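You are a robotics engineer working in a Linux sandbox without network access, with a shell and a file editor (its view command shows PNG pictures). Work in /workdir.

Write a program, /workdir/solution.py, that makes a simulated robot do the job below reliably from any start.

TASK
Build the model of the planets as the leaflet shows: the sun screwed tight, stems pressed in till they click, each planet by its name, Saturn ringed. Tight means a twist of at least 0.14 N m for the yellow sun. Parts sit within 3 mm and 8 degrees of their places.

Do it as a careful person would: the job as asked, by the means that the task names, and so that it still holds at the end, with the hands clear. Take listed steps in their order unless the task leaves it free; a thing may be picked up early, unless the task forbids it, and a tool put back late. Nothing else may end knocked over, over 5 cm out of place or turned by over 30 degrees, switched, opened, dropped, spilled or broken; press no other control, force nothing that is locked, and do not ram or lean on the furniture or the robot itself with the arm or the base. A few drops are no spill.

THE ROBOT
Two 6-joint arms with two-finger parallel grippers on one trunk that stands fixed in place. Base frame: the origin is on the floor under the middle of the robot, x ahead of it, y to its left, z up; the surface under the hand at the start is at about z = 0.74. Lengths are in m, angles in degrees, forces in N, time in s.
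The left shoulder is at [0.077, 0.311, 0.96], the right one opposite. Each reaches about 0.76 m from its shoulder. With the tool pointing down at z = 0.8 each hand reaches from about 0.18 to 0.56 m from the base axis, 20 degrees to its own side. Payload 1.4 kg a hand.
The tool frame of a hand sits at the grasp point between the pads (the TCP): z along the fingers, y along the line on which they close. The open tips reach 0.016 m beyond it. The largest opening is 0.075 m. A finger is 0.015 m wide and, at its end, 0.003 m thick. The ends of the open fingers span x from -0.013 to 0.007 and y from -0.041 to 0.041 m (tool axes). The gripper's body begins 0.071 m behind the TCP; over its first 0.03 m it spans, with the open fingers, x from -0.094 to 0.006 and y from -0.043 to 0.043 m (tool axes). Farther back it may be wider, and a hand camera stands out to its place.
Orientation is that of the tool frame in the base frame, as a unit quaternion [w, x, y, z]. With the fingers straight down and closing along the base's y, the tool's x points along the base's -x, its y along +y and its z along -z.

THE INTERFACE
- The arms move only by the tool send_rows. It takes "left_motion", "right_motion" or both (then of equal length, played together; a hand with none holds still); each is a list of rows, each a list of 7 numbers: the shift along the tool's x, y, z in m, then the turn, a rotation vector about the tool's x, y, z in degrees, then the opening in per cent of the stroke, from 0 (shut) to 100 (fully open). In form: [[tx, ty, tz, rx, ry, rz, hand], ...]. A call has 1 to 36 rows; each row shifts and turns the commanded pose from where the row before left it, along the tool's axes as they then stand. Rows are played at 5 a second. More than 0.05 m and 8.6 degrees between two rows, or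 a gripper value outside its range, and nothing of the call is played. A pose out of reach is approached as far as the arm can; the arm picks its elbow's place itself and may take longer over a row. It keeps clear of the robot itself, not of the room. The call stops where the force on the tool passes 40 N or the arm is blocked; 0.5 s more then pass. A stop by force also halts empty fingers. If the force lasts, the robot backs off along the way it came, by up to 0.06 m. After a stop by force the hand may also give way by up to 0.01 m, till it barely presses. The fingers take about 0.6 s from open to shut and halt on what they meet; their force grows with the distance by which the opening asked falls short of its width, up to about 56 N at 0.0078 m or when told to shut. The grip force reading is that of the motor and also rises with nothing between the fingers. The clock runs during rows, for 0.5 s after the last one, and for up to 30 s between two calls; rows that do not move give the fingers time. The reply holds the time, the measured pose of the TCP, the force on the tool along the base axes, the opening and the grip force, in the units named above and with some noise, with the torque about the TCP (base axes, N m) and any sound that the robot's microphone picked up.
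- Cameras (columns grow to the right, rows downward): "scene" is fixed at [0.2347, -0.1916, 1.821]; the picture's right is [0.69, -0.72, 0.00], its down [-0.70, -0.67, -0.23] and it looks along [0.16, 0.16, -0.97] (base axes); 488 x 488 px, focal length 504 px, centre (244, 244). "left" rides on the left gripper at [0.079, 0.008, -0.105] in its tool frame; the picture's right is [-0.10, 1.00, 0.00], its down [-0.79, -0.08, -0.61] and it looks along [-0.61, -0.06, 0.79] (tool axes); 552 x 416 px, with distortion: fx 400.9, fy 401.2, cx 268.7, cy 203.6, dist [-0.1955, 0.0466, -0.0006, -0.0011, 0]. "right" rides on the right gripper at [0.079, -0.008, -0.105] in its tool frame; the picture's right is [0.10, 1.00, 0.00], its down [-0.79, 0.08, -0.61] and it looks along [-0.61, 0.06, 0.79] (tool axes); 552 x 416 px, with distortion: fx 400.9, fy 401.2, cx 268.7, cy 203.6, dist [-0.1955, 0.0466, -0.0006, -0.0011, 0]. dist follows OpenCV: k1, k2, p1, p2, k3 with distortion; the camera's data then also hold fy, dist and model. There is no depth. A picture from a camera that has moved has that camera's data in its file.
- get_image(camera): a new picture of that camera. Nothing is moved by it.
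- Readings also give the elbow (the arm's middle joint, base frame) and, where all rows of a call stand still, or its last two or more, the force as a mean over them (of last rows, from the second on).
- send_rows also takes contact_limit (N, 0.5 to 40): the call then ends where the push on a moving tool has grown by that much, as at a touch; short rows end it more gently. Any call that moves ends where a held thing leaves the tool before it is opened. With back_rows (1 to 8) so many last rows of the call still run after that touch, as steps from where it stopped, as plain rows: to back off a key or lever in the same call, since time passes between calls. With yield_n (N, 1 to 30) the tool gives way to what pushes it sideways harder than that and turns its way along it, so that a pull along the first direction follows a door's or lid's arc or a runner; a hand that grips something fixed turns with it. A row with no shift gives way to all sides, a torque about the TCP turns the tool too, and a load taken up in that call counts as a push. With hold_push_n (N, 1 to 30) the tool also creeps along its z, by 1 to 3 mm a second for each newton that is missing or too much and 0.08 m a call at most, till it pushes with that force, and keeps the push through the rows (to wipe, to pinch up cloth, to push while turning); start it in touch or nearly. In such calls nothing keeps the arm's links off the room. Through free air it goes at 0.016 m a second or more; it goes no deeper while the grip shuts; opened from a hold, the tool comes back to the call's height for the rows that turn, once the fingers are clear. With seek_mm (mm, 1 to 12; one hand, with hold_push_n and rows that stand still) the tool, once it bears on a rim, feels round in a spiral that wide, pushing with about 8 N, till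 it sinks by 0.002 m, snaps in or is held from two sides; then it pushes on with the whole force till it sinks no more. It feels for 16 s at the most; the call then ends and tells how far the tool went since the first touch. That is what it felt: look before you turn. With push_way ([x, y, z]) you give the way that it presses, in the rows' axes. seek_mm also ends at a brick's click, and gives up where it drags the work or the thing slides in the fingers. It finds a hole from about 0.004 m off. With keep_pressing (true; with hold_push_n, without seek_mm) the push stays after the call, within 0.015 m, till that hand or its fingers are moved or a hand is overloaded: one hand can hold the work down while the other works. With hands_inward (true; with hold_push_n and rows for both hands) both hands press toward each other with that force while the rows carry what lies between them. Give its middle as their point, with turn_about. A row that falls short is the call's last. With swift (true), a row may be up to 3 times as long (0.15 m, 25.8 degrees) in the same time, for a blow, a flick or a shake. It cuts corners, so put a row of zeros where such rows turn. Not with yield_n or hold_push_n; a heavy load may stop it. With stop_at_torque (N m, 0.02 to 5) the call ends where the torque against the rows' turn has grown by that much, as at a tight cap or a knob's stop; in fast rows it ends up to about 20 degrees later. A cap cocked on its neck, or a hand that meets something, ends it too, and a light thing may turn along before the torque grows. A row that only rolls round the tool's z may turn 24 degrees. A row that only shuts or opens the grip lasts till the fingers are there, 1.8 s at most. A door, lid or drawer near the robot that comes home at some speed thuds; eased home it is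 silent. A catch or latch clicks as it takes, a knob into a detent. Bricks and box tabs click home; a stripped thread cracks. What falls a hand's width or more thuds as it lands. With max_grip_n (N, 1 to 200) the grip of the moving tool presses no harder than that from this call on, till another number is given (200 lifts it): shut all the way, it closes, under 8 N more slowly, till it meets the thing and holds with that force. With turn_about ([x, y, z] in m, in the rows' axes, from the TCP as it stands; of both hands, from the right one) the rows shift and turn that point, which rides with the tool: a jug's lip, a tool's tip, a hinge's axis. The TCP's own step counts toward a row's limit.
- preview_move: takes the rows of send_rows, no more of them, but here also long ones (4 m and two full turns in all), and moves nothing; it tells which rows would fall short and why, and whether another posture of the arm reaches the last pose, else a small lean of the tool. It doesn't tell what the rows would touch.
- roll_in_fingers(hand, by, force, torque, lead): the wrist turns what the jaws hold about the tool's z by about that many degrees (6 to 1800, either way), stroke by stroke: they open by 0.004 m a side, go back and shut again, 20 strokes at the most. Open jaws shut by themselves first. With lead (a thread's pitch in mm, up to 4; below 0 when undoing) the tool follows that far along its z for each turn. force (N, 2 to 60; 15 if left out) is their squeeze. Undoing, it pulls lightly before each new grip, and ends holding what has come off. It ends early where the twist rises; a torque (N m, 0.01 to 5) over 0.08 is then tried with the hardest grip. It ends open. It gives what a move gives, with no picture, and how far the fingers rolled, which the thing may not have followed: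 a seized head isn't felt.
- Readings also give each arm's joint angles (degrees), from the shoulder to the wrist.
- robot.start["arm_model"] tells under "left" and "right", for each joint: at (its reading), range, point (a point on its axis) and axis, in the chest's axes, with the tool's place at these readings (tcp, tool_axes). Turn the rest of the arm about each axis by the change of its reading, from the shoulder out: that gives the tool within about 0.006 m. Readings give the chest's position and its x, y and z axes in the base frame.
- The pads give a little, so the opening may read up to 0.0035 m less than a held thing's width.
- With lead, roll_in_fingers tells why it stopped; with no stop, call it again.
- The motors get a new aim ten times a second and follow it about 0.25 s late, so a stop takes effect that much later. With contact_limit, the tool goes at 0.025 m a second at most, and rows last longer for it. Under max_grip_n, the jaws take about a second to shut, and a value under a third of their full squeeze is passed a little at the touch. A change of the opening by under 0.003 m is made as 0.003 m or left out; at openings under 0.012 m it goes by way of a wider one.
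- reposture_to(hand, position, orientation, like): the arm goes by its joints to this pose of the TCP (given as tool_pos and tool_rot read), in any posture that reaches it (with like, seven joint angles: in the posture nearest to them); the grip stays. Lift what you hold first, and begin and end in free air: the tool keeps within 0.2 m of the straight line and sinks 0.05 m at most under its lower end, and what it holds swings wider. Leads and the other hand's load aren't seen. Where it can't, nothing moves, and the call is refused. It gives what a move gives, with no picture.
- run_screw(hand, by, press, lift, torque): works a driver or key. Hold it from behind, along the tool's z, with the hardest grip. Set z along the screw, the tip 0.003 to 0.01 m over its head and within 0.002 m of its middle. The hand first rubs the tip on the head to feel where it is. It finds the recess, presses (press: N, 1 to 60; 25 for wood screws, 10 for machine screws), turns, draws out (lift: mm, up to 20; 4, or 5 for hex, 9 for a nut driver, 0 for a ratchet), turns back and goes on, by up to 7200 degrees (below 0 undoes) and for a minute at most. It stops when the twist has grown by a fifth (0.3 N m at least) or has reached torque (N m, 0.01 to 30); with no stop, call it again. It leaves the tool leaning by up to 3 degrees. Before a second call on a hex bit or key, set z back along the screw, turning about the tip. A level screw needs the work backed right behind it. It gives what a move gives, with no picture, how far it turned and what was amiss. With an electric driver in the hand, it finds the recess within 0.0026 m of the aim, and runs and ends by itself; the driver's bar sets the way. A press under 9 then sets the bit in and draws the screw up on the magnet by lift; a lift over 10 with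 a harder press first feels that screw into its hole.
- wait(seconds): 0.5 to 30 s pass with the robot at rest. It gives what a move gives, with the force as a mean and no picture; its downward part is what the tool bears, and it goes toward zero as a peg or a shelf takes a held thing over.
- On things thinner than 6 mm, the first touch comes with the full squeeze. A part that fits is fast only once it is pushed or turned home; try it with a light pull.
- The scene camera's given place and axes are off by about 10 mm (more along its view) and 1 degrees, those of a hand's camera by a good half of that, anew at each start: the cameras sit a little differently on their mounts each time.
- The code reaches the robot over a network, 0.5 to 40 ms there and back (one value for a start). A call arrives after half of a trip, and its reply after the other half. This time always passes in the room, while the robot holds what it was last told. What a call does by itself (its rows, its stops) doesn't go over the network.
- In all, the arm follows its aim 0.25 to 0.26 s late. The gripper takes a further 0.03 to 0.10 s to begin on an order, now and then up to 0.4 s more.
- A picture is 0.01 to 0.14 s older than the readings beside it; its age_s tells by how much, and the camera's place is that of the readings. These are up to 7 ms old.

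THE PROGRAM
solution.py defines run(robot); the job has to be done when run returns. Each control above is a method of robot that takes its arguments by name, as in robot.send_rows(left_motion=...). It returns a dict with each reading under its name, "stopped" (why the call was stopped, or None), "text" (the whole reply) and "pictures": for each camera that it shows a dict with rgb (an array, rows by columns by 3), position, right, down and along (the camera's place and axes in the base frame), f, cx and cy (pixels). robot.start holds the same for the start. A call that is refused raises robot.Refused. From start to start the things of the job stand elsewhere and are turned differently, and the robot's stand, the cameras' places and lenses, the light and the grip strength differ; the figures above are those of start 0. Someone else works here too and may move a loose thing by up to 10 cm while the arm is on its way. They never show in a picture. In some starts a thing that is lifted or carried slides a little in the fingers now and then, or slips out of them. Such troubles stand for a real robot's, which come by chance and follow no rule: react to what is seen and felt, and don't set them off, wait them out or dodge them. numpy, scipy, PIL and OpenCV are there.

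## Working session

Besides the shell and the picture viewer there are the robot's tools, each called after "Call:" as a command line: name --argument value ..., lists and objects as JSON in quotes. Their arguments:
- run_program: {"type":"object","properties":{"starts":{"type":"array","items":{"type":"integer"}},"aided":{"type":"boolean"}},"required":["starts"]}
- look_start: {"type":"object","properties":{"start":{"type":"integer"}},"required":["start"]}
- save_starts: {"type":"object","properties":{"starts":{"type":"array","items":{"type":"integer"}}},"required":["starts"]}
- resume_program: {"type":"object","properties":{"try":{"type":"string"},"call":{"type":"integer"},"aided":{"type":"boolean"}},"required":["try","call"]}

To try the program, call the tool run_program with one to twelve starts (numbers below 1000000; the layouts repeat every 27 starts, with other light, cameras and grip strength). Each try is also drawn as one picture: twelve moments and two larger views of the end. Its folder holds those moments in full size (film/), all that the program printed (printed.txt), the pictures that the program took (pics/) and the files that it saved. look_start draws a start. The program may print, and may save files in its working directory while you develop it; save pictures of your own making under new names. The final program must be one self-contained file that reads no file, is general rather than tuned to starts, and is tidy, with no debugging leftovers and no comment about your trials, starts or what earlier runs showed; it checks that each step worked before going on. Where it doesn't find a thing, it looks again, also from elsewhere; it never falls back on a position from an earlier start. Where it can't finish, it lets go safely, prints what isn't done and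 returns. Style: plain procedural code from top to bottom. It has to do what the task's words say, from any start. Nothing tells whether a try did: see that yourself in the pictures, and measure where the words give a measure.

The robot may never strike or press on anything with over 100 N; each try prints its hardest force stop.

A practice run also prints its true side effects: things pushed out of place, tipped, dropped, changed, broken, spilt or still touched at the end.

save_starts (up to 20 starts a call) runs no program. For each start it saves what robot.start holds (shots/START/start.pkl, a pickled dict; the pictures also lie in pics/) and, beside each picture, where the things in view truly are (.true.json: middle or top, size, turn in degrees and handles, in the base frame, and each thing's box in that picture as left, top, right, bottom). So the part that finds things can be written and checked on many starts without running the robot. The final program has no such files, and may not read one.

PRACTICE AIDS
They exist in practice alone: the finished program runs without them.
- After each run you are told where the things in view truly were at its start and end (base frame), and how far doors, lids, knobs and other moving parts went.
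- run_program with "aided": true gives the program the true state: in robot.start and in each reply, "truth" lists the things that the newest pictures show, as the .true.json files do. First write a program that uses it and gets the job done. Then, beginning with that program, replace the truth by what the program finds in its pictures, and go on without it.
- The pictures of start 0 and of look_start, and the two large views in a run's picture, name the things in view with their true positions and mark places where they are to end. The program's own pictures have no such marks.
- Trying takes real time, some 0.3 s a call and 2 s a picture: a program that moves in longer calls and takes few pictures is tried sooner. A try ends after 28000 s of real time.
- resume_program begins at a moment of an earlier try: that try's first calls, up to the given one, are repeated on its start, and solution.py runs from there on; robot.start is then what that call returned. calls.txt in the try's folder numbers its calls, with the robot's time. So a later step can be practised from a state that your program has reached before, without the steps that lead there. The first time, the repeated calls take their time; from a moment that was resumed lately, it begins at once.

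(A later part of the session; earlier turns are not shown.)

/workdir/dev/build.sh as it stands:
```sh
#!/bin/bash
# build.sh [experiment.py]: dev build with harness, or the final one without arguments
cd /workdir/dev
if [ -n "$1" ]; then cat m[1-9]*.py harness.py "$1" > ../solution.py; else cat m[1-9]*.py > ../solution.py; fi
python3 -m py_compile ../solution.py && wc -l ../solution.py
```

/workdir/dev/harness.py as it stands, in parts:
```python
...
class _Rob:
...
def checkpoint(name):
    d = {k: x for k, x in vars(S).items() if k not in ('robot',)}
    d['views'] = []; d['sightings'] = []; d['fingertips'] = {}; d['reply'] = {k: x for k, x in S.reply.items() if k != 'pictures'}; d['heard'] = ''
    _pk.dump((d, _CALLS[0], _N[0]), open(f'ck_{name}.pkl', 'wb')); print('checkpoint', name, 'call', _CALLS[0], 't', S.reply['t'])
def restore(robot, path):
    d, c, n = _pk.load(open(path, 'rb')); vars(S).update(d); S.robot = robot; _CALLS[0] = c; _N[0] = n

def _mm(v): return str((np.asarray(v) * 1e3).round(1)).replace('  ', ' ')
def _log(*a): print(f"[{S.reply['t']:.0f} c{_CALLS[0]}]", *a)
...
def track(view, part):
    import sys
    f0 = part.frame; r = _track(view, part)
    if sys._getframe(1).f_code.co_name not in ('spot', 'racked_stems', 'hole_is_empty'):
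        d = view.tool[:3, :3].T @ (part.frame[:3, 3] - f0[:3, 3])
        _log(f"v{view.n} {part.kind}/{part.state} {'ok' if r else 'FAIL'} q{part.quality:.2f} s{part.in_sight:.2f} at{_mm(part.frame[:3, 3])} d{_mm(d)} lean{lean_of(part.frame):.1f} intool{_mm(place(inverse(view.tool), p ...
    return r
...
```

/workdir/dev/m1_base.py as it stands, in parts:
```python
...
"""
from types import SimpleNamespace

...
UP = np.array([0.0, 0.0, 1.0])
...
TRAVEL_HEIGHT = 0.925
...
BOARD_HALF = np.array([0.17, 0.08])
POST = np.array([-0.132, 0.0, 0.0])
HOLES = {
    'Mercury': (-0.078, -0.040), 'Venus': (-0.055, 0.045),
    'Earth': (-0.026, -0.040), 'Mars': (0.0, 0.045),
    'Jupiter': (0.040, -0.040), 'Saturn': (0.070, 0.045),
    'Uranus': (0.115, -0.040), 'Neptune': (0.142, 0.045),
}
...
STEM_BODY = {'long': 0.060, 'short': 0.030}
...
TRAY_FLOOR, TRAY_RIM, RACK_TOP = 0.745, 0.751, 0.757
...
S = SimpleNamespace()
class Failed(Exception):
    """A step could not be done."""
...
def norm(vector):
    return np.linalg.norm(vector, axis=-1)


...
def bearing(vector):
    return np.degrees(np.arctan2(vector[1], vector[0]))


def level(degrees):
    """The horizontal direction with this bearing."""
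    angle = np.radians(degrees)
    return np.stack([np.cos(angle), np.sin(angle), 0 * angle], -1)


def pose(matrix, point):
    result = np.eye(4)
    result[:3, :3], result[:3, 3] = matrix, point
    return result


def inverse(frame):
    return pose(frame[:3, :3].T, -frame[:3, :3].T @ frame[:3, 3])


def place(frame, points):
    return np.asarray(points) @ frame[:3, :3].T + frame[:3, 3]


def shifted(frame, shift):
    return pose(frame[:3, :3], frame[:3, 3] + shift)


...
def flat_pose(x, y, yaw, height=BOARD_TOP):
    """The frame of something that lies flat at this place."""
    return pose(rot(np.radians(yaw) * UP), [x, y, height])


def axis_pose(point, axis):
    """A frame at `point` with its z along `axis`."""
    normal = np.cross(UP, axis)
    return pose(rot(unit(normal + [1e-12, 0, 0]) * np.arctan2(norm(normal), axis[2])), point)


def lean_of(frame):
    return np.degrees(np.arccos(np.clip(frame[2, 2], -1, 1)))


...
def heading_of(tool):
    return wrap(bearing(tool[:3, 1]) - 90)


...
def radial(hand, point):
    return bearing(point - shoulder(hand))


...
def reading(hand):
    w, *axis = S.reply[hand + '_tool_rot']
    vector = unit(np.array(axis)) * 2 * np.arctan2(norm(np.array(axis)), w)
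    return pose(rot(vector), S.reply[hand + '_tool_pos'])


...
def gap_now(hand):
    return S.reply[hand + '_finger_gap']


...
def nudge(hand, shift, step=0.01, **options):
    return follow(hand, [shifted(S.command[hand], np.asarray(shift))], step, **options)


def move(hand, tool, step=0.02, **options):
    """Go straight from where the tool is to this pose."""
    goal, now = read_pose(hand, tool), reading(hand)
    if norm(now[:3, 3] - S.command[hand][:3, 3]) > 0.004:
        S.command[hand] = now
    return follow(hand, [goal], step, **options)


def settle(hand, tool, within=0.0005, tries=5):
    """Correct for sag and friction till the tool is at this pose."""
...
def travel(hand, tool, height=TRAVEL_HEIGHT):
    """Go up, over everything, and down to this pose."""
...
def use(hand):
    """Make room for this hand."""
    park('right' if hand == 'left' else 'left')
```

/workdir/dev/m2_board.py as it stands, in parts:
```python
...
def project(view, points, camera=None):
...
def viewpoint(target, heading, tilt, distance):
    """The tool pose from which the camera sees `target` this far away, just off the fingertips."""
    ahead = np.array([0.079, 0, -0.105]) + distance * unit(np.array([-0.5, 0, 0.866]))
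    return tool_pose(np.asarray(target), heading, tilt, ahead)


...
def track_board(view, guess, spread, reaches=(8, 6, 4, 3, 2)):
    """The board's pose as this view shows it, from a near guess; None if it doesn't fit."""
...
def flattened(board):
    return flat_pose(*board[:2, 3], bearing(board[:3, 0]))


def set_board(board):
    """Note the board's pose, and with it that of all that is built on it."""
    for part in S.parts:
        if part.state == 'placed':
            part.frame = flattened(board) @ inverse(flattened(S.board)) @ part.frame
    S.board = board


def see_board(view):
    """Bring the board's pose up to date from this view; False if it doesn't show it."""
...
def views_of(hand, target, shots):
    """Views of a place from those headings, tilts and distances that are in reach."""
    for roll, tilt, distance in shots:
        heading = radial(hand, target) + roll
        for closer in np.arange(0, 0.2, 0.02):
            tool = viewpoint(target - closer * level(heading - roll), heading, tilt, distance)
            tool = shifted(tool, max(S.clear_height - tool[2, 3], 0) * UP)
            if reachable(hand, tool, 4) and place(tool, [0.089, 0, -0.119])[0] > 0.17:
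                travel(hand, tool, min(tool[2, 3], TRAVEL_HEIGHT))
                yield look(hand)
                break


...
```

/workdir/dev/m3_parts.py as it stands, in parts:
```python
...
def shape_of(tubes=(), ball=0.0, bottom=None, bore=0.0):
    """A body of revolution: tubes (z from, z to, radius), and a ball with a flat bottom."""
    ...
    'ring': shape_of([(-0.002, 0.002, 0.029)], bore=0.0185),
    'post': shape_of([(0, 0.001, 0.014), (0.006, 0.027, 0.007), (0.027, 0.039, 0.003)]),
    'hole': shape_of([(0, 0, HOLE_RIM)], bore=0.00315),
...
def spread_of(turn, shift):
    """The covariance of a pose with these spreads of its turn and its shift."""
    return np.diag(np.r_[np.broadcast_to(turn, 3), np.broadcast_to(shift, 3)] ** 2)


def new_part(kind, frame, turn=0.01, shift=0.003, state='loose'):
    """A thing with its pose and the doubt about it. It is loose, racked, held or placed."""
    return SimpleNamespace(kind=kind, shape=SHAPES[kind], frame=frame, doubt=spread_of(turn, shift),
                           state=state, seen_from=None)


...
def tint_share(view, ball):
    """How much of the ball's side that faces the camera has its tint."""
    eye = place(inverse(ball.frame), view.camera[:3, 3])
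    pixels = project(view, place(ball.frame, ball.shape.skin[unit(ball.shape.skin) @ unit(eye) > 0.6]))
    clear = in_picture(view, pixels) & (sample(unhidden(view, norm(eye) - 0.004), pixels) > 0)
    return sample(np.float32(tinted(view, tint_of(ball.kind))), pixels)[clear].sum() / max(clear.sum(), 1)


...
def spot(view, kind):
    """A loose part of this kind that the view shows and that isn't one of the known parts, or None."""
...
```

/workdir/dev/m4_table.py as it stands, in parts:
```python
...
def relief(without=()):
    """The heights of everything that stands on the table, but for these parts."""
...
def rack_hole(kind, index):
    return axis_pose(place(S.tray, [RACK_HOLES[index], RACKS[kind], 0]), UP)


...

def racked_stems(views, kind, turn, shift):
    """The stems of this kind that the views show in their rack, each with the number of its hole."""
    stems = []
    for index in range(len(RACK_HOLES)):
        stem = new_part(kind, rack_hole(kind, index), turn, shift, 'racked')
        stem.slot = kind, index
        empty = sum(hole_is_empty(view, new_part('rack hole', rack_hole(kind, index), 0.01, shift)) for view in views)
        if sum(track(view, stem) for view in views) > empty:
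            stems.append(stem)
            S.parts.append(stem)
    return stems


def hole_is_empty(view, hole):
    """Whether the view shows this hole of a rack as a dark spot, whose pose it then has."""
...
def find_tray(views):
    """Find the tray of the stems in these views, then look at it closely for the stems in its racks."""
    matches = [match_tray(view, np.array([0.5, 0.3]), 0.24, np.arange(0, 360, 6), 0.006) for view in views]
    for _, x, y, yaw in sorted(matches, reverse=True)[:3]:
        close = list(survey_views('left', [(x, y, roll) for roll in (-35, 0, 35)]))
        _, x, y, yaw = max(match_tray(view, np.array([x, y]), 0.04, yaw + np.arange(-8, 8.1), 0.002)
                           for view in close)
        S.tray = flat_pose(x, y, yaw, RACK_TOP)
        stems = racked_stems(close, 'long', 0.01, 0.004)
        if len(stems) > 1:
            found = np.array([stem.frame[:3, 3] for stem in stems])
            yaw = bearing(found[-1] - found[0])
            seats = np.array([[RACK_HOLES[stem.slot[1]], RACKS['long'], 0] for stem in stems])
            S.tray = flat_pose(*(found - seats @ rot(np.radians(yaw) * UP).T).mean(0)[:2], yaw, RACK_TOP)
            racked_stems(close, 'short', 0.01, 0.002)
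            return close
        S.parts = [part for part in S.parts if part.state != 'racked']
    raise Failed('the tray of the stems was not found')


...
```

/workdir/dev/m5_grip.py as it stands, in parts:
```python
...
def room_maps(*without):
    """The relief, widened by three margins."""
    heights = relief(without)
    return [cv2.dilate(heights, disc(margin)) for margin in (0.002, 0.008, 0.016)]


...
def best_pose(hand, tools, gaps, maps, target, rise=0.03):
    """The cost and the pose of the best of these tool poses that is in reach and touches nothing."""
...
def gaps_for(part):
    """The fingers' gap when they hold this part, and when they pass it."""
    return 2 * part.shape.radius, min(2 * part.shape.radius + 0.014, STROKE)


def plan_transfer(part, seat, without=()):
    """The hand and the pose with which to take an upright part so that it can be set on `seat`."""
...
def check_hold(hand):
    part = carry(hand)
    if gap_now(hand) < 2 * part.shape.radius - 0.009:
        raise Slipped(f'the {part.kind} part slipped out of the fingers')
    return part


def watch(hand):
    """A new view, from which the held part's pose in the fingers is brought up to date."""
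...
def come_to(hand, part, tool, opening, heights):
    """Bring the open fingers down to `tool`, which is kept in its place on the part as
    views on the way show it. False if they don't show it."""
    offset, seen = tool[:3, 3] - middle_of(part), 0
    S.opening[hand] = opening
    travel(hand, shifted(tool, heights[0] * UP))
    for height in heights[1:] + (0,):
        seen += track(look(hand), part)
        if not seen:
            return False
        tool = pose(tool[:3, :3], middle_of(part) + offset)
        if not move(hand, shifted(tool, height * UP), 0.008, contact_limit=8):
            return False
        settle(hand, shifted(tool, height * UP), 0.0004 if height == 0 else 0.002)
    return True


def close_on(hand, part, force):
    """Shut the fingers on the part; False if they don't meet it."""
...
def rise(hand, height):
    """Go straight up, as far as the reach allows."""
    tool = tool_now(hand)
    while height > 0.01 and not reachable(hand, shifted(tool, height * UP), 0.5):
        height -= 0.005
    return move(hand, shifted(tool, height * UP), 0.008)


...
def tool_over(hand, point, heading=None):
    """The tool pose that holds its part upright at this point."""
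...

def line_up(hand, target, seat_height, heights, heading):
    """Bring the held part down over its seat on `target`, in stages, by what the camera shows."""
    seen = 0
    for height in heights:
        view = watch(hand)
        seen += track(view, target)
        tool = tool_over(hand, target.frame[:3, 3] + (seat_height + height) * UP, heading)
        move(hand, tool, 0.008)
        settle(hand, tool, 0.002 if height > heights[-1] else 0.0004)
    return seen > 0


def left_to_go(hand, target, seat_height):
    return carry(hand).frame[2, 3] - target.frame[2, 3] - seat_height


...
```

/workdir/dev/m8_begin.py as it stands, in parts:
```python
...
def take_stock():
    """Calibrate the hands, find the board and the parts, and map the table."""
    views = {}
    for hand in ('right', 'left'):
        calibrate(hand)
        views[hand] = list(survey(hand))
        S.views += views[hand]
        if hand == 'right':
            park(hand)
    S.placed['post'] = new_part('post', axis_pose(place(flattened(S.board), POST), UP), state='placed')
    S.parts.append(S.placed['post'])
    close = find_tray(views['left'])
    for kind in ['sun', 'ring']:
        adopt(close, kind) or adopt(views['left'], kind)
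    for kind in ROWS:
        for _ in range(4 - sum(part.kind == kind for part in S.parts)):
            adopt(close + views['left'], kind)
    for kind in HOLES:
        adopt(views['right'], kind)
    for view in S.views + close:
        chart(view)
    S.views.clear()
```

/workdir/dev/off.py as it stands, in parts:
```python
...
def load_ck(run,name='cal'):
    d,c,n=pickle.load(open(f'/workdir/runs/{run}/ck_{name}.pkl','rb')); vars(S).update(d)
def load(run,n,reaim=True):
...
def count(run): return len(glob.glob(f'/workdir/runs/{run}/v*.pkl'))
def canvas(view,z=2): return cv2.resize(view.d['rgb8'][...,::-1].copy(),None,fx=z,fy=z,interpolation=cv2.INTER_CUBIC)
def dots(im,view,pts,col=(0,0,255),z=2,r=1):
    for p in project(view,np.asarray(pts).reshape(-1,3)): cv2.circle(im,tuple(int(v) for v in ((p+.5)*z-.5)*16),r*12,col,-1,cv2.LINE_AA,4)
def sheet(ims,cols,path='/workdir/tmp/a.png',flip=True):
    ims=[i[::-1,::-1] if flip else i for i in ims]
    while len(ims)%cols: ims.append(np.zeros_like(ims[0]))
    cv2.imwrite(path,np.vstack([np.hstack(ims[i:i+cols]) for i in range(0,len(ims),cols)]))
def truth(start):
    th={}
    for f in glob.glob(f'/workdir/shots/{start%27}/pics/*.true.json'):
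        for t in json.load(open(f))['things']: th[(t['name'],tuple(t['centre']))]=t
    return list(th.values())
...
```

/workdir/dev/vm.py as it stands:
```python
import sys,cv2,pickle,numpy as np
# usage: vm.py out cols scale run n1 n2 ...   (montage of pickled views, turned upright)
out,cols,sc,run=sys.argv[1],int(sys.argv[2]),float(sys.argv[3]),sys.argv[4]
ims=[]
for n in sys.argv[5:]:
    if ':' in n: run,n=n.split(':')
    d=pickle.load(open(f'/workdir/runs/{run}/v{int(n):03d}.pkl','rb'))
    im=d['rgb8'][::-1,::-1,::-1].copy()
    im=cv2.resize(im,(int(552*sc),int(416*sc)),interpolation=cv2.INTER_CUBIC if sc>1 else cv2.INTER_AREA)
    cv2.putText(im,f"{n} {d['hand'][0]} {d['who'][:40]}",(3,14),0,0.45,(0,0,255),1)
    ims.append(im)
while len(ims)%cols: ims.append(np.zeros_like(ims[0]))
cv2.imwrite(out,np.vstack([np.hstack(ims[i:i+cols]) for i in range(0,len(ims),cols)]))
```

```bash
cd /workdir; ls runs runs/011_start3 | head -80; head -90 runs/011_start3/printed.txt | cut -c1-200
```

```text
runs:
003_start1
004_start0
005_start0
006_start0
007_start12
007_start13
007_start3
007_start8
008_start12
009_start14
009_start3
010_start13
010_start16
010_start20
010_start26
010_start5
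011_start3

runs/011_start3:
calls.txt
ck_near.pkl
ck_stock.pkl
film
film.png
pics
printed.txt
solution.py
v001.pkl
v002.pkl
v003.pkl
v004.pkl
v005.pkl
v006.pkl
v007.pkl
v008.pkl
v009.pkl
v010.pkl
v011.pkl
v012.pkl
v013.pkl
v014.pkl
v015.pkl
v016.pkl
v017.pkl
v018.pkl
v019.pkl
v020.pkl
v021.pkl
v022.pkl
v023.pkl
v024.pkl
v025.pkl
v026.pkl
v027.pkl
v028.pkl
v029.pkl
v030.pkl
v031.pkl
v032.pkl
v033.pkl
v034.pkl
v035.pkl
v036.pkl
v037.pkl
v038.pkl
v039.pkl
v040.pkl
v041.pkl
v042.pkl
v043.pkl
v044.pkl
v045.pkl
v046.pkl
v047.pkl
v048.pkl
v049.pkl
v050.pkl
v051.pkl
v052.pkl
[115 c71] v31 long/racked ok q0.53 s0.64 at[446.9 387.6 746.2] d[ 3.6 -2.3 10.8] lean0.3 intool[ 40.2 -22.6 148. ]
[115 c71] v32 long/racked FAIL q0.28 s0.74 at[446.9 387.6 746.2] d[0. 0. 0.] lean0.3 intool[ 31.  38. 145.8]
[115 c71] v33 long/racked ok q0.68 s1.00 at[446.3 400.5 743.5] d[-8.1 10.  2.7] lean1.3 intool[-16.8 99.2 148.1]
[115 c71] v31 long/racked ok q0.80 s1.00 at[490.7 391. 757.4] d[ 6.1 0.2 -0.5] lean0.9 intool[ 2.9  1. 137.3]
[115 c71] v32 long/racked ok q0.88 s1.00 at[490.2 391.2 758.4] d[ 0.5 0.3 -1. ] lean0.7 intool[-12.4 36.2 133.7]
[115 c71] v33 long/racked ok q1.00 s0.51 at[490.8 392. 758.1] d[-1.  0.2 0.2] lean0.6 intool[-44.4 63. 133.9]
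[115 c71] v31 long/racked ok q0.91 s1.00 at[536.5 389.7 756.8] d[ 4.8 -0.6 0.1] lean0.9 intool[-38.1 21.3 138.4]
[115 c71] v32 long/racked ok q0.87 s1.00 at[535.8 390.2 757.8] d[ 0.6 0.6 -1. ] lean0.7 intool[-57.6 29.6 134.3]
[115 c71] v33 long/racked ok q0.90 s1.00 at[536. 390.9 758.5] d[-0.7 0.4 -0.7] lean0.7 intool[-77.3 31.9 133.9]
[115 c71] v31 long/racked ok q0.91 s1.00 at[581.5 388.7 758. ] d[ 4.3 -1.5 -1. ] lean0.9 intool[-78.2 41.6 137.7]
[115 c71] v32 long/racked ok q0.65 s0.87 at[581.2 389.1 757.8] d[0.2 0.5 0.2] lean0.8 intool[-102.5  23.  134.4]
[115 c71] v33 long/racked ok q0.83 s1.00 at[581.5 389.9 758.4] d[-0.7 0.4 -0.6] lean0.6 intool[-110.3  0.7 134.4]
[115 c71] v31 short/racked FAIL q0.25 s1.00 at[440.9 328.8 757. ] d[0. 0. 0.] lean0.0 intool[ 17.7 -77.3 137.6]
[115 c71] v32 short/racked FAIL q0.12 s0.18 at[440.9 328.8 757. ] d[0. 0. 0.] lean0.0 intool[ 44.2 -19.6 134.9]
[115 c71] v33 short/racked FAIL q0.06 s0.40 at[440.9 328.8 757. ] d[0. 0. 0.] lean0.0 intool[ 35.  49.5 134.6]
[115 c71] v31 short/racked FAIL q0.41 s1.00 at[485.7 325.3 757. ] d[0. 0. 0.] lean0.0 intool[-23.5 -59.4 138.2]
[115 c71] v32 short/racked FAIL q0.25 s1.00 at[485.7 325.3 757. ] d[0. 0. 0.] lean0.0 intool[ 0.1 -28.6 134.9]
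[115 c71] v33 short/racked ok q0.51 s1.00 at[489.2 321.9 756.5] d[-0.3 -4.9 0.6] lean0.5 intool[ 3.8 11.9 135.6]
[115 c71] v31 short/racked ok q0.91 s1.00 at[532.9 320.7 759.7] d[-2.6 0.1 -2.7] lean0.6 intool[-67.3 -41.3 136. ]
[115 c71] v32 short/racked ok q0.80 s1.00 at[532.6 320.2 759.7] d[ 0.4 -0.4 0. ] lean0.8 intool[-45.8 -39.4 132.3]
[115 c71] v33 short/racked ok q0.62 s1.00 at[533.3 320.1 759.9] d[-0.5 -0.5 -0.2] lean0.7 intool[-27.8 -18.9 132.5]
[115 c71] v31 short/racked ok q0.84 s1.00 at[578.2 319.1 759.2] d[-2.1 2.1 -2.2] lean0.6 intool[-108.1 -21.4 137. ]
[115 c71] v32 short/racked ok q0.79 s1.00 at[578.1 318.8 758.9] d[ 0.2 -0.3 0.4] lean0.6 intool[-90.8 -46.4 133.1]
[115 c71] v33 short/racked ok q0.67 s1.00 at[578.8 319.3 759. ] d[-0.8 -0.1 -0.1] lean0.9 intool[-61.1 -50. 133.8]
[115 c71] board [516.8 72.3 762. ] -85.4 parts post[506 204 762] long[446 400 773] long[491 392 788] long[536 391 788] long[581 390 788] short[489 322 771] short[533 320 775] short[579 319 774] sun[64
checkpoint stock call 71 t 114.9
[115 c71] stroke [-0.0803 -0.0407  0.    ] 29.882265794028868
[141 c73] travel l [502.5 204.7 831.7] head-12 tilt5 room24
[141 c74] v34 post/placed ok q0.83 s1.00 at[506.7 203.7 766.1] d[-0.8 -0.1 -4. ] lean0.8 intool[-1.  0.4 63.6]
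[142 c75] l {'contact_limit': 8} stop: stopped in row 1 (left hand): the force on the tool changed by as much as was asked; the commanded pose now lies on the row's line, as far along as the tool got 
[146 c78] board [516.1 72.6 762.1] -85.51517782722797
[146 c78] stroke [-0.0802 -0.0408  0.    ] 29.697234704586386
[150 c79] travel l [502.4 204.7 835.8] head-12 tilt5 room23
[150 c80] v36 post/placed ok q0.81 s1.00 at[507.1 205.8 766. ] d[-0.6 1.9 0.1] lean0.8 intool[ 4.4 3.8 72.9]
[152 c83] v37 post/placed ok q0.74 s1.00 at[506.8 205.9 765.8] d[0.4 0. 0.2] lean0.8 intool[ 0.7 1. 44. ]
[153 c84] l {'contact_limit': 8} stop: stopped in row 2 (left hand): the force on the tool changed by as much as was asked; the commanded pose now lies on the row's line, as far along as the tool got 
[157 c87] board [516.1 72.7 762.1] -85.40647397147016
[157 c87] stroke [-0.0803 -0.0406  0.    ] 29.718491227343623
[162 c89] travel l [502.8 206.6 835.5] head-12 tilt5 room24
[162 c90] v39 post/placed ok q0.85 s1.00 at[506.8 205.5 765.8] d[-0.3 -0.4 0.1] lean0.8 intool[ 0.2 -0.9 68.4]
[162 c91] l {'contact_limit': 8} stop: stopped in row 1 (left hand): the force on the tool changed by as much as was asked; the commanded pose now lies on the row's line, as far along as the tool got 
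[167 c95] board [516.2 73.5 761.9] -85.36728033928787
[167 c95] stroke [-0.0798 -0.0417  0.    ] 29.787626199901307
[172 c98] travel l [503.1 206.9 835.5] head-12 tilt5 room23
[172 c99] v41 post/placed ok q0.84 s1.00 at[507.1 205.8 766.1] d[-0.5 -0.3 -0.3] lean0.8 intool[ 2. -2. 66.8]
[174 c100] l {'contact_limit': 8} stop: stopped in row 3 (left hand): the force on the tool changed by as much as was asked; the commanded pose now lies on the row's line, as far along as the tool got
[178 c103] board [516.6 72.5 762. ] -85.50487846071415
[178 c103] stroke [-0.0803 -0.0407  0.    ] 29.832661126440808
[182 c105] travel l [504.2 205.5 835.8] head-12 tilt5 room23
[182 c106] v43 post/placed ok q0.84 s1.00 at[507. 204.7 765.3] d[ 0.8 -0.3 0.6] lean0.8 intool[ 4.8 0.1 70.9]
[183 c107] l {'contact_limit': 8} stop: stopped in row 2 (left hand): the force on the tool changed by as much as was asked; the commanded pose now lies on the row's line, as far along as the tool got
[187 c110] board [516.6 72.8 762.1] -85.48496880074387
[187 c110] stroke [-0.0802 -0.0409  0.    ] 29.850951037579986
[191 c111] travel l [503.3 205.6 835. ] head-12 tilt5 room23
[191 c112] v45 post/placed ok q0.81 s1.00 at[506. 203.6 765.2] d[ 0.7 -1.6 0.1] lean0.8 intool[ 4.5 -0.2 73.7]
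[194 c115] v46 post/placed ok q0.80 s1.00 at[506.4 204. 765.9] d[-0.4 0.6 -0.7] lean0.8 intool[-0.9 0.1 43.6]
[201 c122] l {'max_grip_n': 25} stop: None F [0.5, 0.4, 0.1] gap 0.0139 tool [502.9 204.4 796.2] tilt5.0 cmd-read [ 0.9 -4.4 1.1] []
[208 c127] l {'max_grip_n': 200} stop: None F [-2.2, 0.4, -1.0] gap 0.0398 tool [414.3 165.4 795.2] tilt1.6 cmd-read [ 0.7 -2.9 2.7] []
[212 c130] board [469.4 39.8 762. ] -68.79648415051734
[212 c130] stroke [-0.0878 -0.0196  0.    ] 20.13545268251089
[216 c131] travel l [418.5 163.8 835.6] head-21 tilt5 room35
[216 c132] v48 post/placed ok q0.83 s1.00 at[422.3 163.8 764.8] d[0.3 1.3 1.1] lean0.7 intool[ 6.8 1.2 74. ]
[217 c134] v49 post/placed ok q0.82 s1.00 at[422.2 164.7 765.3] d[ 0.3 0.8 -0.5] lean0.8 intool[-0.5 0.9 43.7]
[224 c141] l {'max_grip_n': 25} stop: None F [0.7, 0.1, 1.1] gap 0.0137 tool [417. 166.4 794.1] tilt4.6 cmd-read [ 5.2 -0.3 7.2] []
[231 c146] l {'max_grip_n': 200} stop: None F [0.8, -0.2, 0.4] gap 0.0398 tool [328.6 146.4 791. ] tilt6.3 cmd-read [-0.7 0.4 2.3] []
[236 c150] board [415.4 37.5 761. ] -53.44016137570484
[236 c150] stroke [-0.0237 -0.0132  0.    ] 11.7210840769821
[240 c152] travel l [333.5 147.2 835. ] head-29 tilt5 room44
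[240 c153] v51 post/placed ok q0.85 s1.00 at[337.2 144.8 765.2] d[-0.7 -0.3 0.2] lean0.7 intool[ 3.6 -0.4 67.9]
[242 c156] v52 post/placed ok q0.81 s1.00 at[336.5 144. 765.2] d[ 0.2 -1.1 -0. ] lean0.8 intool[-0.3 -0.7 44.4]
[249 c163] l {'max_grip_n': 25} stop: None F [1.4, -0.8, 0.3] gap 0.0137 tool [333.7 145.2 795.9] tilt5.1 cmd-read [ 5.2 -1.9 2.3] []
[254 c168] l {'max_grip_n': 200} stop: None F [0.6, -0.9, 0.0] gap 0.0398 tool [305.8 133. 795.5] tilt4.6 cmd-read [-0.2 -1.2 0. ] []
[259 c172] board [398.7 32.1 761. ] -47.98747573100272
checkpoint near call 172 t 258.7
```

```bash
cd /workdir; mkdir -p tmp; python3 dev/vm.py tmp/a.png 2 1.3 011_start3 31 32 33 37; python3 - <<'E'
import sys
sys.argv=['x']
exec(open('/workdir/dev/off.py').read())
for t in truth(3): print({k:v for k,v in t.items() if k not in('box',)})
E
sed -n '/\[115 c71\] board/p' runs/011_start3/printed.txt
```

```text
{'name': 'planet board', 'centre': [0.515, 0.083, 0.77], 'size': [0.34, 0.16, 0.061], 'yaw': -84.0, 'tilt': 0, 'foot_top_z': [0.74, 0.801]}
{'name': 'grey planet', 'centre': [0.513, -0.276, 0.754], 'size': [0.019, 0.019, 0.017], 'yaw': -89.0, 'tilt': 0, 'foot_top_z': [0.745, 0.762]}
{'name': 'cream planet', 'centre': [0.447, -0.197, 0.757], 'size': [0.025, 0.025, 0.023], 'yaw': -89.0, 'tilt': 0, 'foot_top_z': [0.745, 0.768]}
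{'name': 'blue planet', 'centre': [0.581, -0.274, 0.757], 'size': [0.026, 0.026, 0.024], 'yaw': -89.0, 'tilt': 0, 'foot_top_z': [0.745, 0.769]}
{'name': 'red planet', 'centre': [0.512, -0.196, 0.755], 'size': [0.021, 0.021, 0.019], 'yaw': -89.0, 'tilt': 0, 'foot_top_z': [0.745, 0.764]}
{'name': 'orange planet', 'centre': [0.652, -0.193, 0.766], 'size': [0.044, 0.044, 0.043], 'yaw': -89.0, 'tilt': 0, 'foot_top_z': [0.745, 0.788]}
{'name': 'planet ring', 'centre': [0.632, 0.41, 0.755], 'size': [0.058, 0.058, 0.004], 'yaw': -90.0, 'tilt': 0, 'foot_top_z': [0.753, 0.757]}
{'name': 'beige planet', 'centre': [0.653, -0.273, 0.762], 'size': [0.042, 0.042, 0.035], 'yaw': -89.0, 'tilt': 0, 'foot_top_z': [0.745, 0.78]}
{'name': 'teal planet', 'centre': [0.448, -0.277, 0.76], 'size': [0.031, 0.031, 0.03], 'yaw': -89.0, 'tilt': 0, 'foot_top_z': [0.745, 0.775]}
{'name': 'purple planet', 'centre': [0.58, -0.194, 0.759], 'size': [0.03, 0.03, 0.029], 'yaw': -89.0, 'tilt': 0, 'foot_top_z': [0.745, 0.774]}
{'name': 'short silver stem', 'centre': [0.391, 0.317, 0.749], 'size': [0.012, 0.012, 0.048], 'yaw': 156.0, 'tilt': 103, 'foot_top_z': [0.738, 0.761]}
{'name': 'long gold stem', 'centre': [0.435, 0.4, 0.786], 'size': [0.012, 0.012, 0.078], 'yaw': -90.0, 'tilt': 0, 'foot_top_z': [0.747, 0.825]}
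{'name': 'short silver stem', 'centre': [0.48, 0.33, 0.771], 'size': [0.012, 0.012, 0.048], 'yaw': -90.0, 'tilt': 0, 'foot_top_z': [0.747, 0.795]}
{'name': 'long gold stem', 'centre': [0.48, 0.4, 0.786], 'size': [0.012, 0.012, 0.078], 'yaw': -90.0, 'tilt': 0, 'foot_top_z': [0.747, 0.825]}
{'name': 'short silver stem', 'centre': [0.525, 0.33, 0.771], 'size': [0.012, 0.012, 0.048], 'yaw': -90.0, 'tilt': 0, 'foot_top_z': [0.747, 0.795]}
{'name': 'long gold stem', 'centre': [0.525, 0.4, 0.786], 'size': [0.012, 0.012, 0.078], 'yaw': -90.0, 'tilt': 0, 'foot_top_z': [0.747, 0.825]}
[115 c71] board [516.8 72.3 762. ] -85.4 parts post[506 204 762] long[446 400 773] long[491 392 788] long[536 391 788] long[581 390 788] short[489 322 771] short[533 320 775] short[579 319 774] sun[644 309 772] ring[645 399 756] short[399 312 749] Mercury[ 507 -288  753] Venus[ 440 -206  756] Earth[ 578 -287  756] Mars[ 508 -208  753] Saturn[ 648 -288  764] Uranus[ 440 -288  760] Neptune[ 576 -208  759]
```

View /workdir/tmp/a.png

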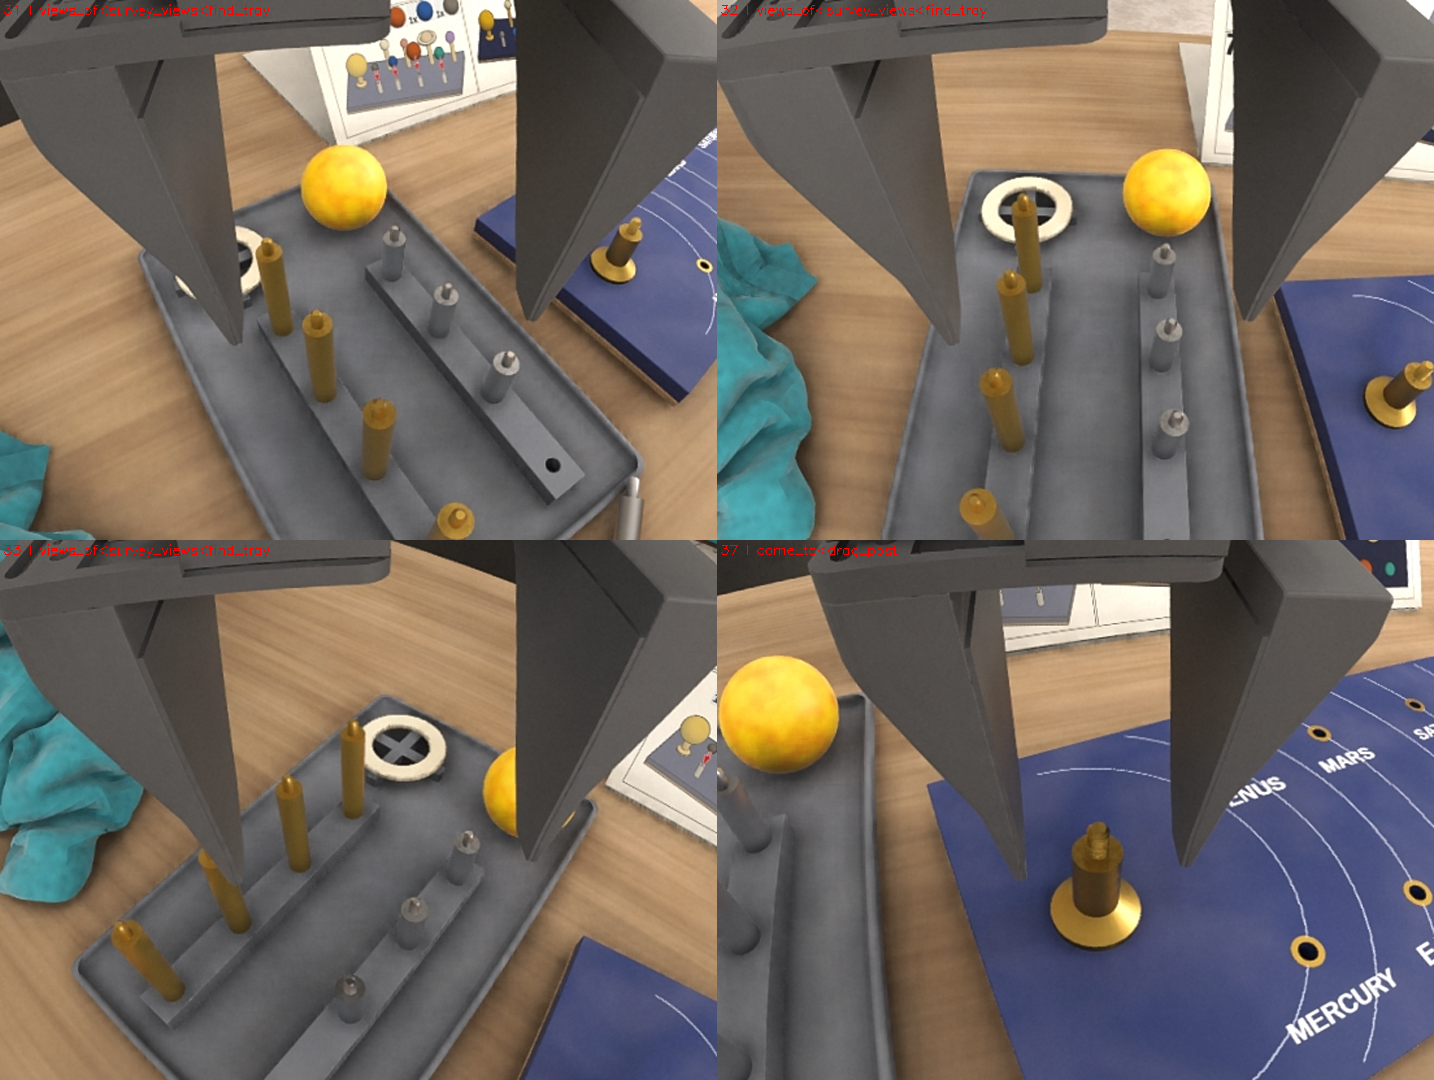

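```bash
cd /workdir; cat > /tmp/t6.py <<'E'
exec(open('/workdir/dev/off.py').read())
run='011_start3'
load_ck(run,'stock')
keep=S.parts
vs=[load(run,n) for n in range(1,34)]
print([(v.n,v.hand[0],v.d['who'][:25]) for v in vs])
S.parts=[p for p in keep if p.kind not in HOLES]
for v in vs:
    if v.hand=='right' and 'survey' in v.d['who']:
        p=spot(v,'Jupiter')
        g=new_part('Jupiter',axis_pose(np.array([.647,-.206,.766]),UP),0.01,0.004)
        r=track(v,g)
        print(v.n, None if p is None else (p.frame[:3,3],p.quality), r, round(g.quality,2), round(g.in_sight,2), tint_share(v,g), norm(g.frame[:3,3]-v.camera[:3,3]))
# post
load_ck(run,'near')
ims=[]
for n in (36,37,46,49,52):
    v=load(run,n,False); b=track_board(v,flattened(v.d['board']),np.array([0.006, 0.006, 0.01, 0.003, 0.003, 0.002]))
    if b is None: print(n,'no board'); continue
    f=b@pose(np.eye(3),POST)
    im=canvas(v,5)
    for r,z in ((.014,0),(.014,.002),(.007,.006),(.007,.027),(.003,.027),(.003,.039)):
        dots(im,v,place(f,r*level(np.arange(0,360,20))+z*UP),z=5,r=2)
    c=np.int32(project(v,place(f,[0,0,.02]))*5)
    ims.append(cv2.getRectSubPix(im,(480,640),(float(c[0]),float(c[1]))))
    print(n,b[:3,3],lean_of(b))
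sheet(ims[:3],3)
E
python3 /tmp/t6.py
```

```text
[(1, 'r', 'calibrate<take_stock'), (2, 'r', 'views_of<<genexpr><calibr'), (3, 'r', 'views_of<calibrate<take_s'), (4, 'r', 'views_of<calibrate<take_s'), (5, 'r', 'views_of<calibrate<take_s'), (6, 'r', 'views_of<calibrate<take_s'), (7, 'r', 'views_of<calibrate<take_s'), (8, 'r', 'views_of<calibrate<take_s'), (9, 'r', 'views_of<calibrate<take_s'), (10, 'r', 'views_of<survey_views<tak'), (11, 'r', 'views_of<survey_views<tak'), (12, 'r', 'views_of<survey_views<tak'), (13, 'r', 'views_of<survey_views<tak'), (14, 'r', 'views_of<survey_views<tak'), (15, 'r', 'views_of<survey_views<tak'), (16, 'l', 'calibrate<take_stock'), (17, 'l', 'views_of<<genexpr><calibr'), (18, 'l', 'views_of<calibrate<take_s'), (19, 'l', 'views_of<calibrate<take_s'), (20, 'l', 'views_of<calibrate<take_s'), (21, 'l', 'views_of<calibrate<take_s'), (22, 'l', 'views_of<calibrate<take_s'), (23, 'l', 'views_of<calibrate<take_s'), (24, 'l', 'views_of<calibrate<take_s'), (25, 'l', 'views_of<survey_views<tak'), (26, 'l', 'views_of<survey_views<tak'), (27, 'l', 'views_of<survey_views<tak'), (28, 'l', 'views_of<survey_views<tak'), (29, 'l', 'views_of<survey_views<tak'), (30, 'l', 'views_of<survey_views<tak'), (31, 'l', 'views_of<survey_views<fin'), (32, 'l', 'views_of<survey_views<fin'), (33, 'l', 'views_of<survey_views<fin')]
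10 None False 0.0 0.0 0.0 0.4604606495988258
11 None False 0.0 0.08 0.0 0.42786712200305294
12 None False 0.0 0.0 0.0 0.4061465431415283
13 None True 0.95 0.42 0.9950448495370371 0.31160654008076677
14 None True 1.0 0.27 1.0 0.321825179063087
15 None False 0.0 0.0 0.0 0.3791670279307505
36 [0.5187 0.0742 0.7622] 0.29879372959039635
37 [0.5189 0.0737 0.7615] 0.2651494994741126
46 [0.5179 0.072  0.7616] 0.247182363958854
49 [0.4713 0.041  0.7612] 0.1705988787964499
52 [0.4166 0.0371 0.7612] 0.10920647151874067
```

View /workdir/tmp/a.png

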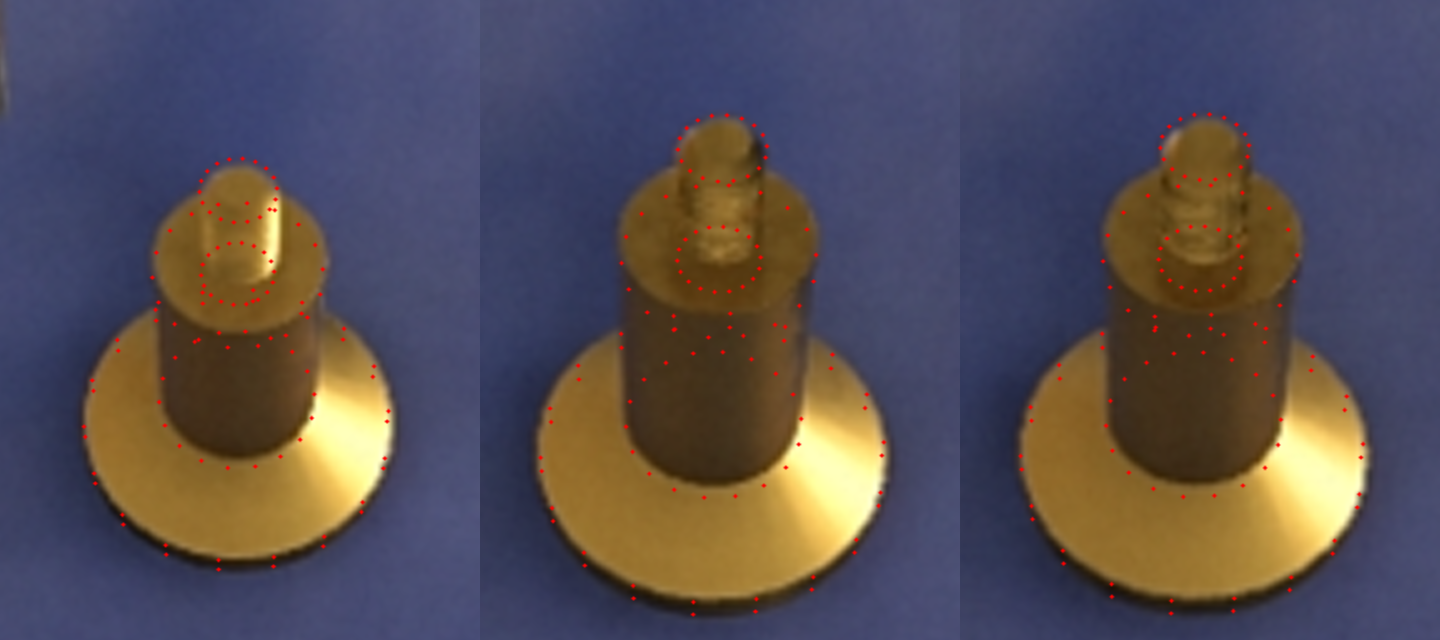

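```bash
cd /workdir/dev; python3 - <<'E'
import re
def sub(f,a,b):
    s=open(f).read(); assert s.count(a)==1,(f,a,s.count(a)); open(f,'w').write(s.replace(a,b))
sub('m3_parts.py',"shape_of([(0, 0.001, 0.014), (0.006, 0.027, 0.007), (0.027, 0.039, 0.003)])","shape_of([(0, 0.002, 0.014), (0.008, POST_SHOULDER, 0.007), (POST_SHOULDER, 0.039, 0.0028)])")
sub('m1_base.py',"POST = np.array([-0.132, 0.0, 0.0])\n","POST = np.array([-0.132, 0.0, 0.0])\nPOST_SHOULDER = 0.030\n")
sub('m2_board.py',"""        for closer in np.arange(0, 0.2, 0.02):
            tool = viewpoint(target - closer * level(heading - roll), heading, tilt, distance)
""","""        for closer, steeper in product(np.arange(0, 0.2, 0.02), (0, 10, 20, 28)):
            tool = viewpoint(target - closer * level(heading - roll), heading, tilt - steeper, distance)
""")
sub('m1_base.py',"from types import","from itertools import product\nfrom types import")
sub('m4_table.py',"""        stem = new_part(kind, rack_hole(kind, index), turn, shift, 'racked')
        stem.slot = kind, index
        empty = sum(hole_is_empty(view, new_part('rack hole', rack_hole(kind, index), 0.01, shift)) for view in views)
        if sum(track(view, stem) for view in views) > empty:
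            stems.append(stem)
            S.parts.append(stem)
""","""        fits = [new_part(kind, rack_hole(kind, index), 0.01, (shift, shift, 0.0015), 'racked') for _ in views]
        worths = [track(view, fit) * fit.quality * fit.in_sight for view, fit in zip(views, fits)]
        empty = sum(hole_is_empty(view, new_part('rack hole', rack_hole(kind, index), 0.01, shift)) for view in views)
        if max(worths) > 0.5 and sum(worths) > empty:
            stems.append(fits[np.argmax(worths)])
            stems[-1].slot = kind, index
            S.parts.append(stems[-1])
""")
sub('m4_table.py',"def racked_stems(views, kind, turn, shift):","def racked_stems(views, kind, shift):")
sub('m4_table.py',"racked_stems(close, 'long', 0.01, 0.004)","racked_stems(close, 'long', 0.004)")
sub('m4_table.py',"racked_stems(close, 'short', 0.01, 0.002)","racked_stems(close, 'short', 0.002)")
sub('m5_grip.py',"if not move(hand, shifted(tool, height * UP), 0.008, contact_limit=8):","if not move(hand, shifted(tool, height * UP), 0.008):")
E
cat > /tmp/t7.py <<'E'
exec(open('/workdir/dev/off.py').read())
run='011_start3'
load_ck(run,'stock')
vs=[load(run,n) for n in range(25,34)]
S.parts=[]
survey_views=lambda h,p: vs[-3:]
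find_tray(vs[:6])
print(S.tray[:3,3],bearing(S.tray[:3,0]))
for p in S.parts: print(p.kind,p.slot,p.frame[:3,3],rack_hole(*p.slot)[:3,3],round(p.quality,2),round(p.in_sight,2))
E
python3 /tmp/t7.py; cat /workdir/runs/011_start3/calls.txt | sed -n '60,75p;168,175p' | cut -c1-150
```

```text
[0.55   0.3593 0.757 ] -2.1850937178365735
long ('long', 0) [0.4456 0.3938 0.7569] [0.4462 0.3933 0.757 ] 0.82 1.0
long ('long', 1) [0.4908 0.3909 0.757 ] [0.4912 0.3916 0.757 ] 0.79 1.0
long ('long', 2) [0.5365 0.3897 0.757 ] [0.5362 0.3899 0.757 ] 0.91 1.0
long ('long', 3) [0.5819 0.3886 0.7574] [0.5811 0.3882 0.757 ] 0.91 1.0
short ('short', 1) [0.4884 0.3208 0.7579] [0.4885 0.3216 0.757 ] 0.9 1.0
short ('short', 2) [0.5337 0.3197 0.758 ] [0.5335 0.3199 0.757 ] 0.91 1.0
short ('short', 3) [0.579  0.3185 0.7581] [0.5785 0.3182 0.757 ] 0.84 1.0
60 100.6 s get_image
61 102.8 s send_rows
62 102.8 s get_image
63 105.0 s send_rows
64 105.0 s get_image
65 108.2 s send_rows
66 108.2 s get_image
67 111.1 s send_rows
68 112.0 s send_rows
69 112.0 s get_image
70 114.9 s send_rows
71 114.9 s get_image
72 140.7 s send_rows
73 141.4 s send_rows
74 141.4 s get_image
75 142.3 s send_rows
168 254.0 s send_rows
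169 255.8 s send_rows
170 257.9 s send_rows
171 258.7 s send_rows
172 258.7 s get_image
```

```bash
cd /workdir/dev; python3 - <<'E'
def sub(f,a,b):
    s=open(f).read(); assert s.count(a)==1,(f,a,s.count(a)); open(f,'w').write(s.replace(a,b))
sub('m2_board.py','''def set_board(board):
    """Note the board's pose, and with it that of all that is built on it."""
    for part in S.parts:
        if part.state == 'placed':
            part.frame = flattened(board) @ inverse(flattened(S.board)) @ part.frame
    S.board = board
''','''def pin(part, spot):
    """Note that this part stands on the board at this spot of the board's frame."""
    part.state, part.spot, part.seen_from = 'placed', spot, None
    part.frame, part.doubt = axis_pose(place(S.board, spot), UP), spread_of(0.004, 0.0005)
    return part


def set_board(board):
    """Note the board's pose, and with it that of all that is built on it."""
    S.board = board
    for part in S.parts:
        if part.state == 'placed':
            pin(part, part.spot)
''')
sub('m8_begin.py',"new_part('post', axis_pose(place(flattened(S.board), POST), UP), state='placed')","pin(new_part('post', np.eye(4)), POST)")
s=open('m5_grip.py').read()
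i=s.index("def line_up(")
j=s.index("def left_to_go(")
s=s[:i]+'''def locate(view, target):
    """Bring the pose of the thing that is to take the held part up to date from this view."""
    seen = target.state == 'placed' and see_board(view)
    if seen:
        pin(target, target.spot)
    return track(view, target) or seen


def bring(hand, target, seat_height):
    """Carry the held part to a place well over its seat on `target`; returns the hand's heading."""
    part, seat = check_hold(hand), target.frame[:3, 3] + seat_height * UP
    tools = [tool_over(hand, seat, radial(hand, seat) + roll) for roll in range(-110, 111, 10)]
    tool = best_pose(hand, tools, gaps_for(part), room_maps(target), seat + part.shape.bottom * UP)[1]
    if tool is None:
        raise Failed(f'the {part.kind} part cannot be brought to its place')
    hang = tool[2, 3] - seat[2] - part.shape.bottom
    travel(hand, shifted(tool, 0.045 * UP), max(TRAVEL_HEIGHT, relief().max() + hang + 0.03))
    return heading_of(tool)


def line_up(hand, target, seat_height, heights, heading):
    """Bring the held part down over its seat on `target`, in stages, by what the camera shows."""
    for height in heights:
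        if not locate(watch(hand), target):
            return False
        tool = tool_over(hand, target.frame[:3, 3] + (seat_height + height) * UP, heading)
        move(hand, tool, 0.008)
        settle(hand, tool, 0.002 if height > heights[-1] else 0.0004)
    return True


'''+s[j:]
open('m5_grip.py','w').write(s)
E
cat > x2.py <<'E'
def fixup():
    S.parts=[p for p in S.parts if not (p.kind in STEM_BODY and p.state=='racked') and p.kind!='post']
    S.placed['post']=pin(new_part('post',np.eye(4)),POST); S.parts.append(S.placed['post'])
    S.tray=flat_pose(.55,.3593,-2.185,RACK_TOP)
    for k,i in [('long',0),('long',1),('long',2),('long',3),('short',1),('short',2),('short',3)]:
        p=new_part(k,rack_hole(k,i),0.02,0.002,'racked'); p.slot=k,i; S.parts.append(p)
def take1(part,seat,without,force):
    hand,tool=plan_transfer(part,seat,without)
    use(hand)
    ok=come_to(hand,part,tool,gaps_for(part)[1],(0.05,0.02)); _log('come',ok)
    ok=ok and close_on(hand,part,force); _log('close',ok,gap_now(hand))
    watch(hand); rise(hand,0.04); watch(hand)
    return hand
def run(robot):
    restore(_Rob(robot),'/workdir/runs/011_start3/ck_near.pkl'); fixup()
    sun=[p for p in S.parts if p.kind=='sun'][0]; post=S.placed['post']; h=POST_SHOULDER+0.025
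    hand=take1(sun,post.frame[:3,3]+h*UP,[post],25)
    heading=bring(hand,post,h)
    _log('line',line_up(hand,post,h,(0.025,0.012),heading)); locate(watch(hand),post)
    checkpoint('sunover')
    for k in range(5):
        nudge(hand,-0.003*UP,0.003); _log('left',_mm(left_to_go(hand,post,h)),S.reply[hand+'_ft_force'],_mm(S.command[hand][:3,3]-reading(hand)[:3,3]))
    locate(watch(hand),post); _log('left',_mm(left_to_go(hand,post,h)))
    checkpoint('sunon')
    print(S.reply['text'])
E
./build.sh x2.py
```

```text
1673 ../solution.py
```

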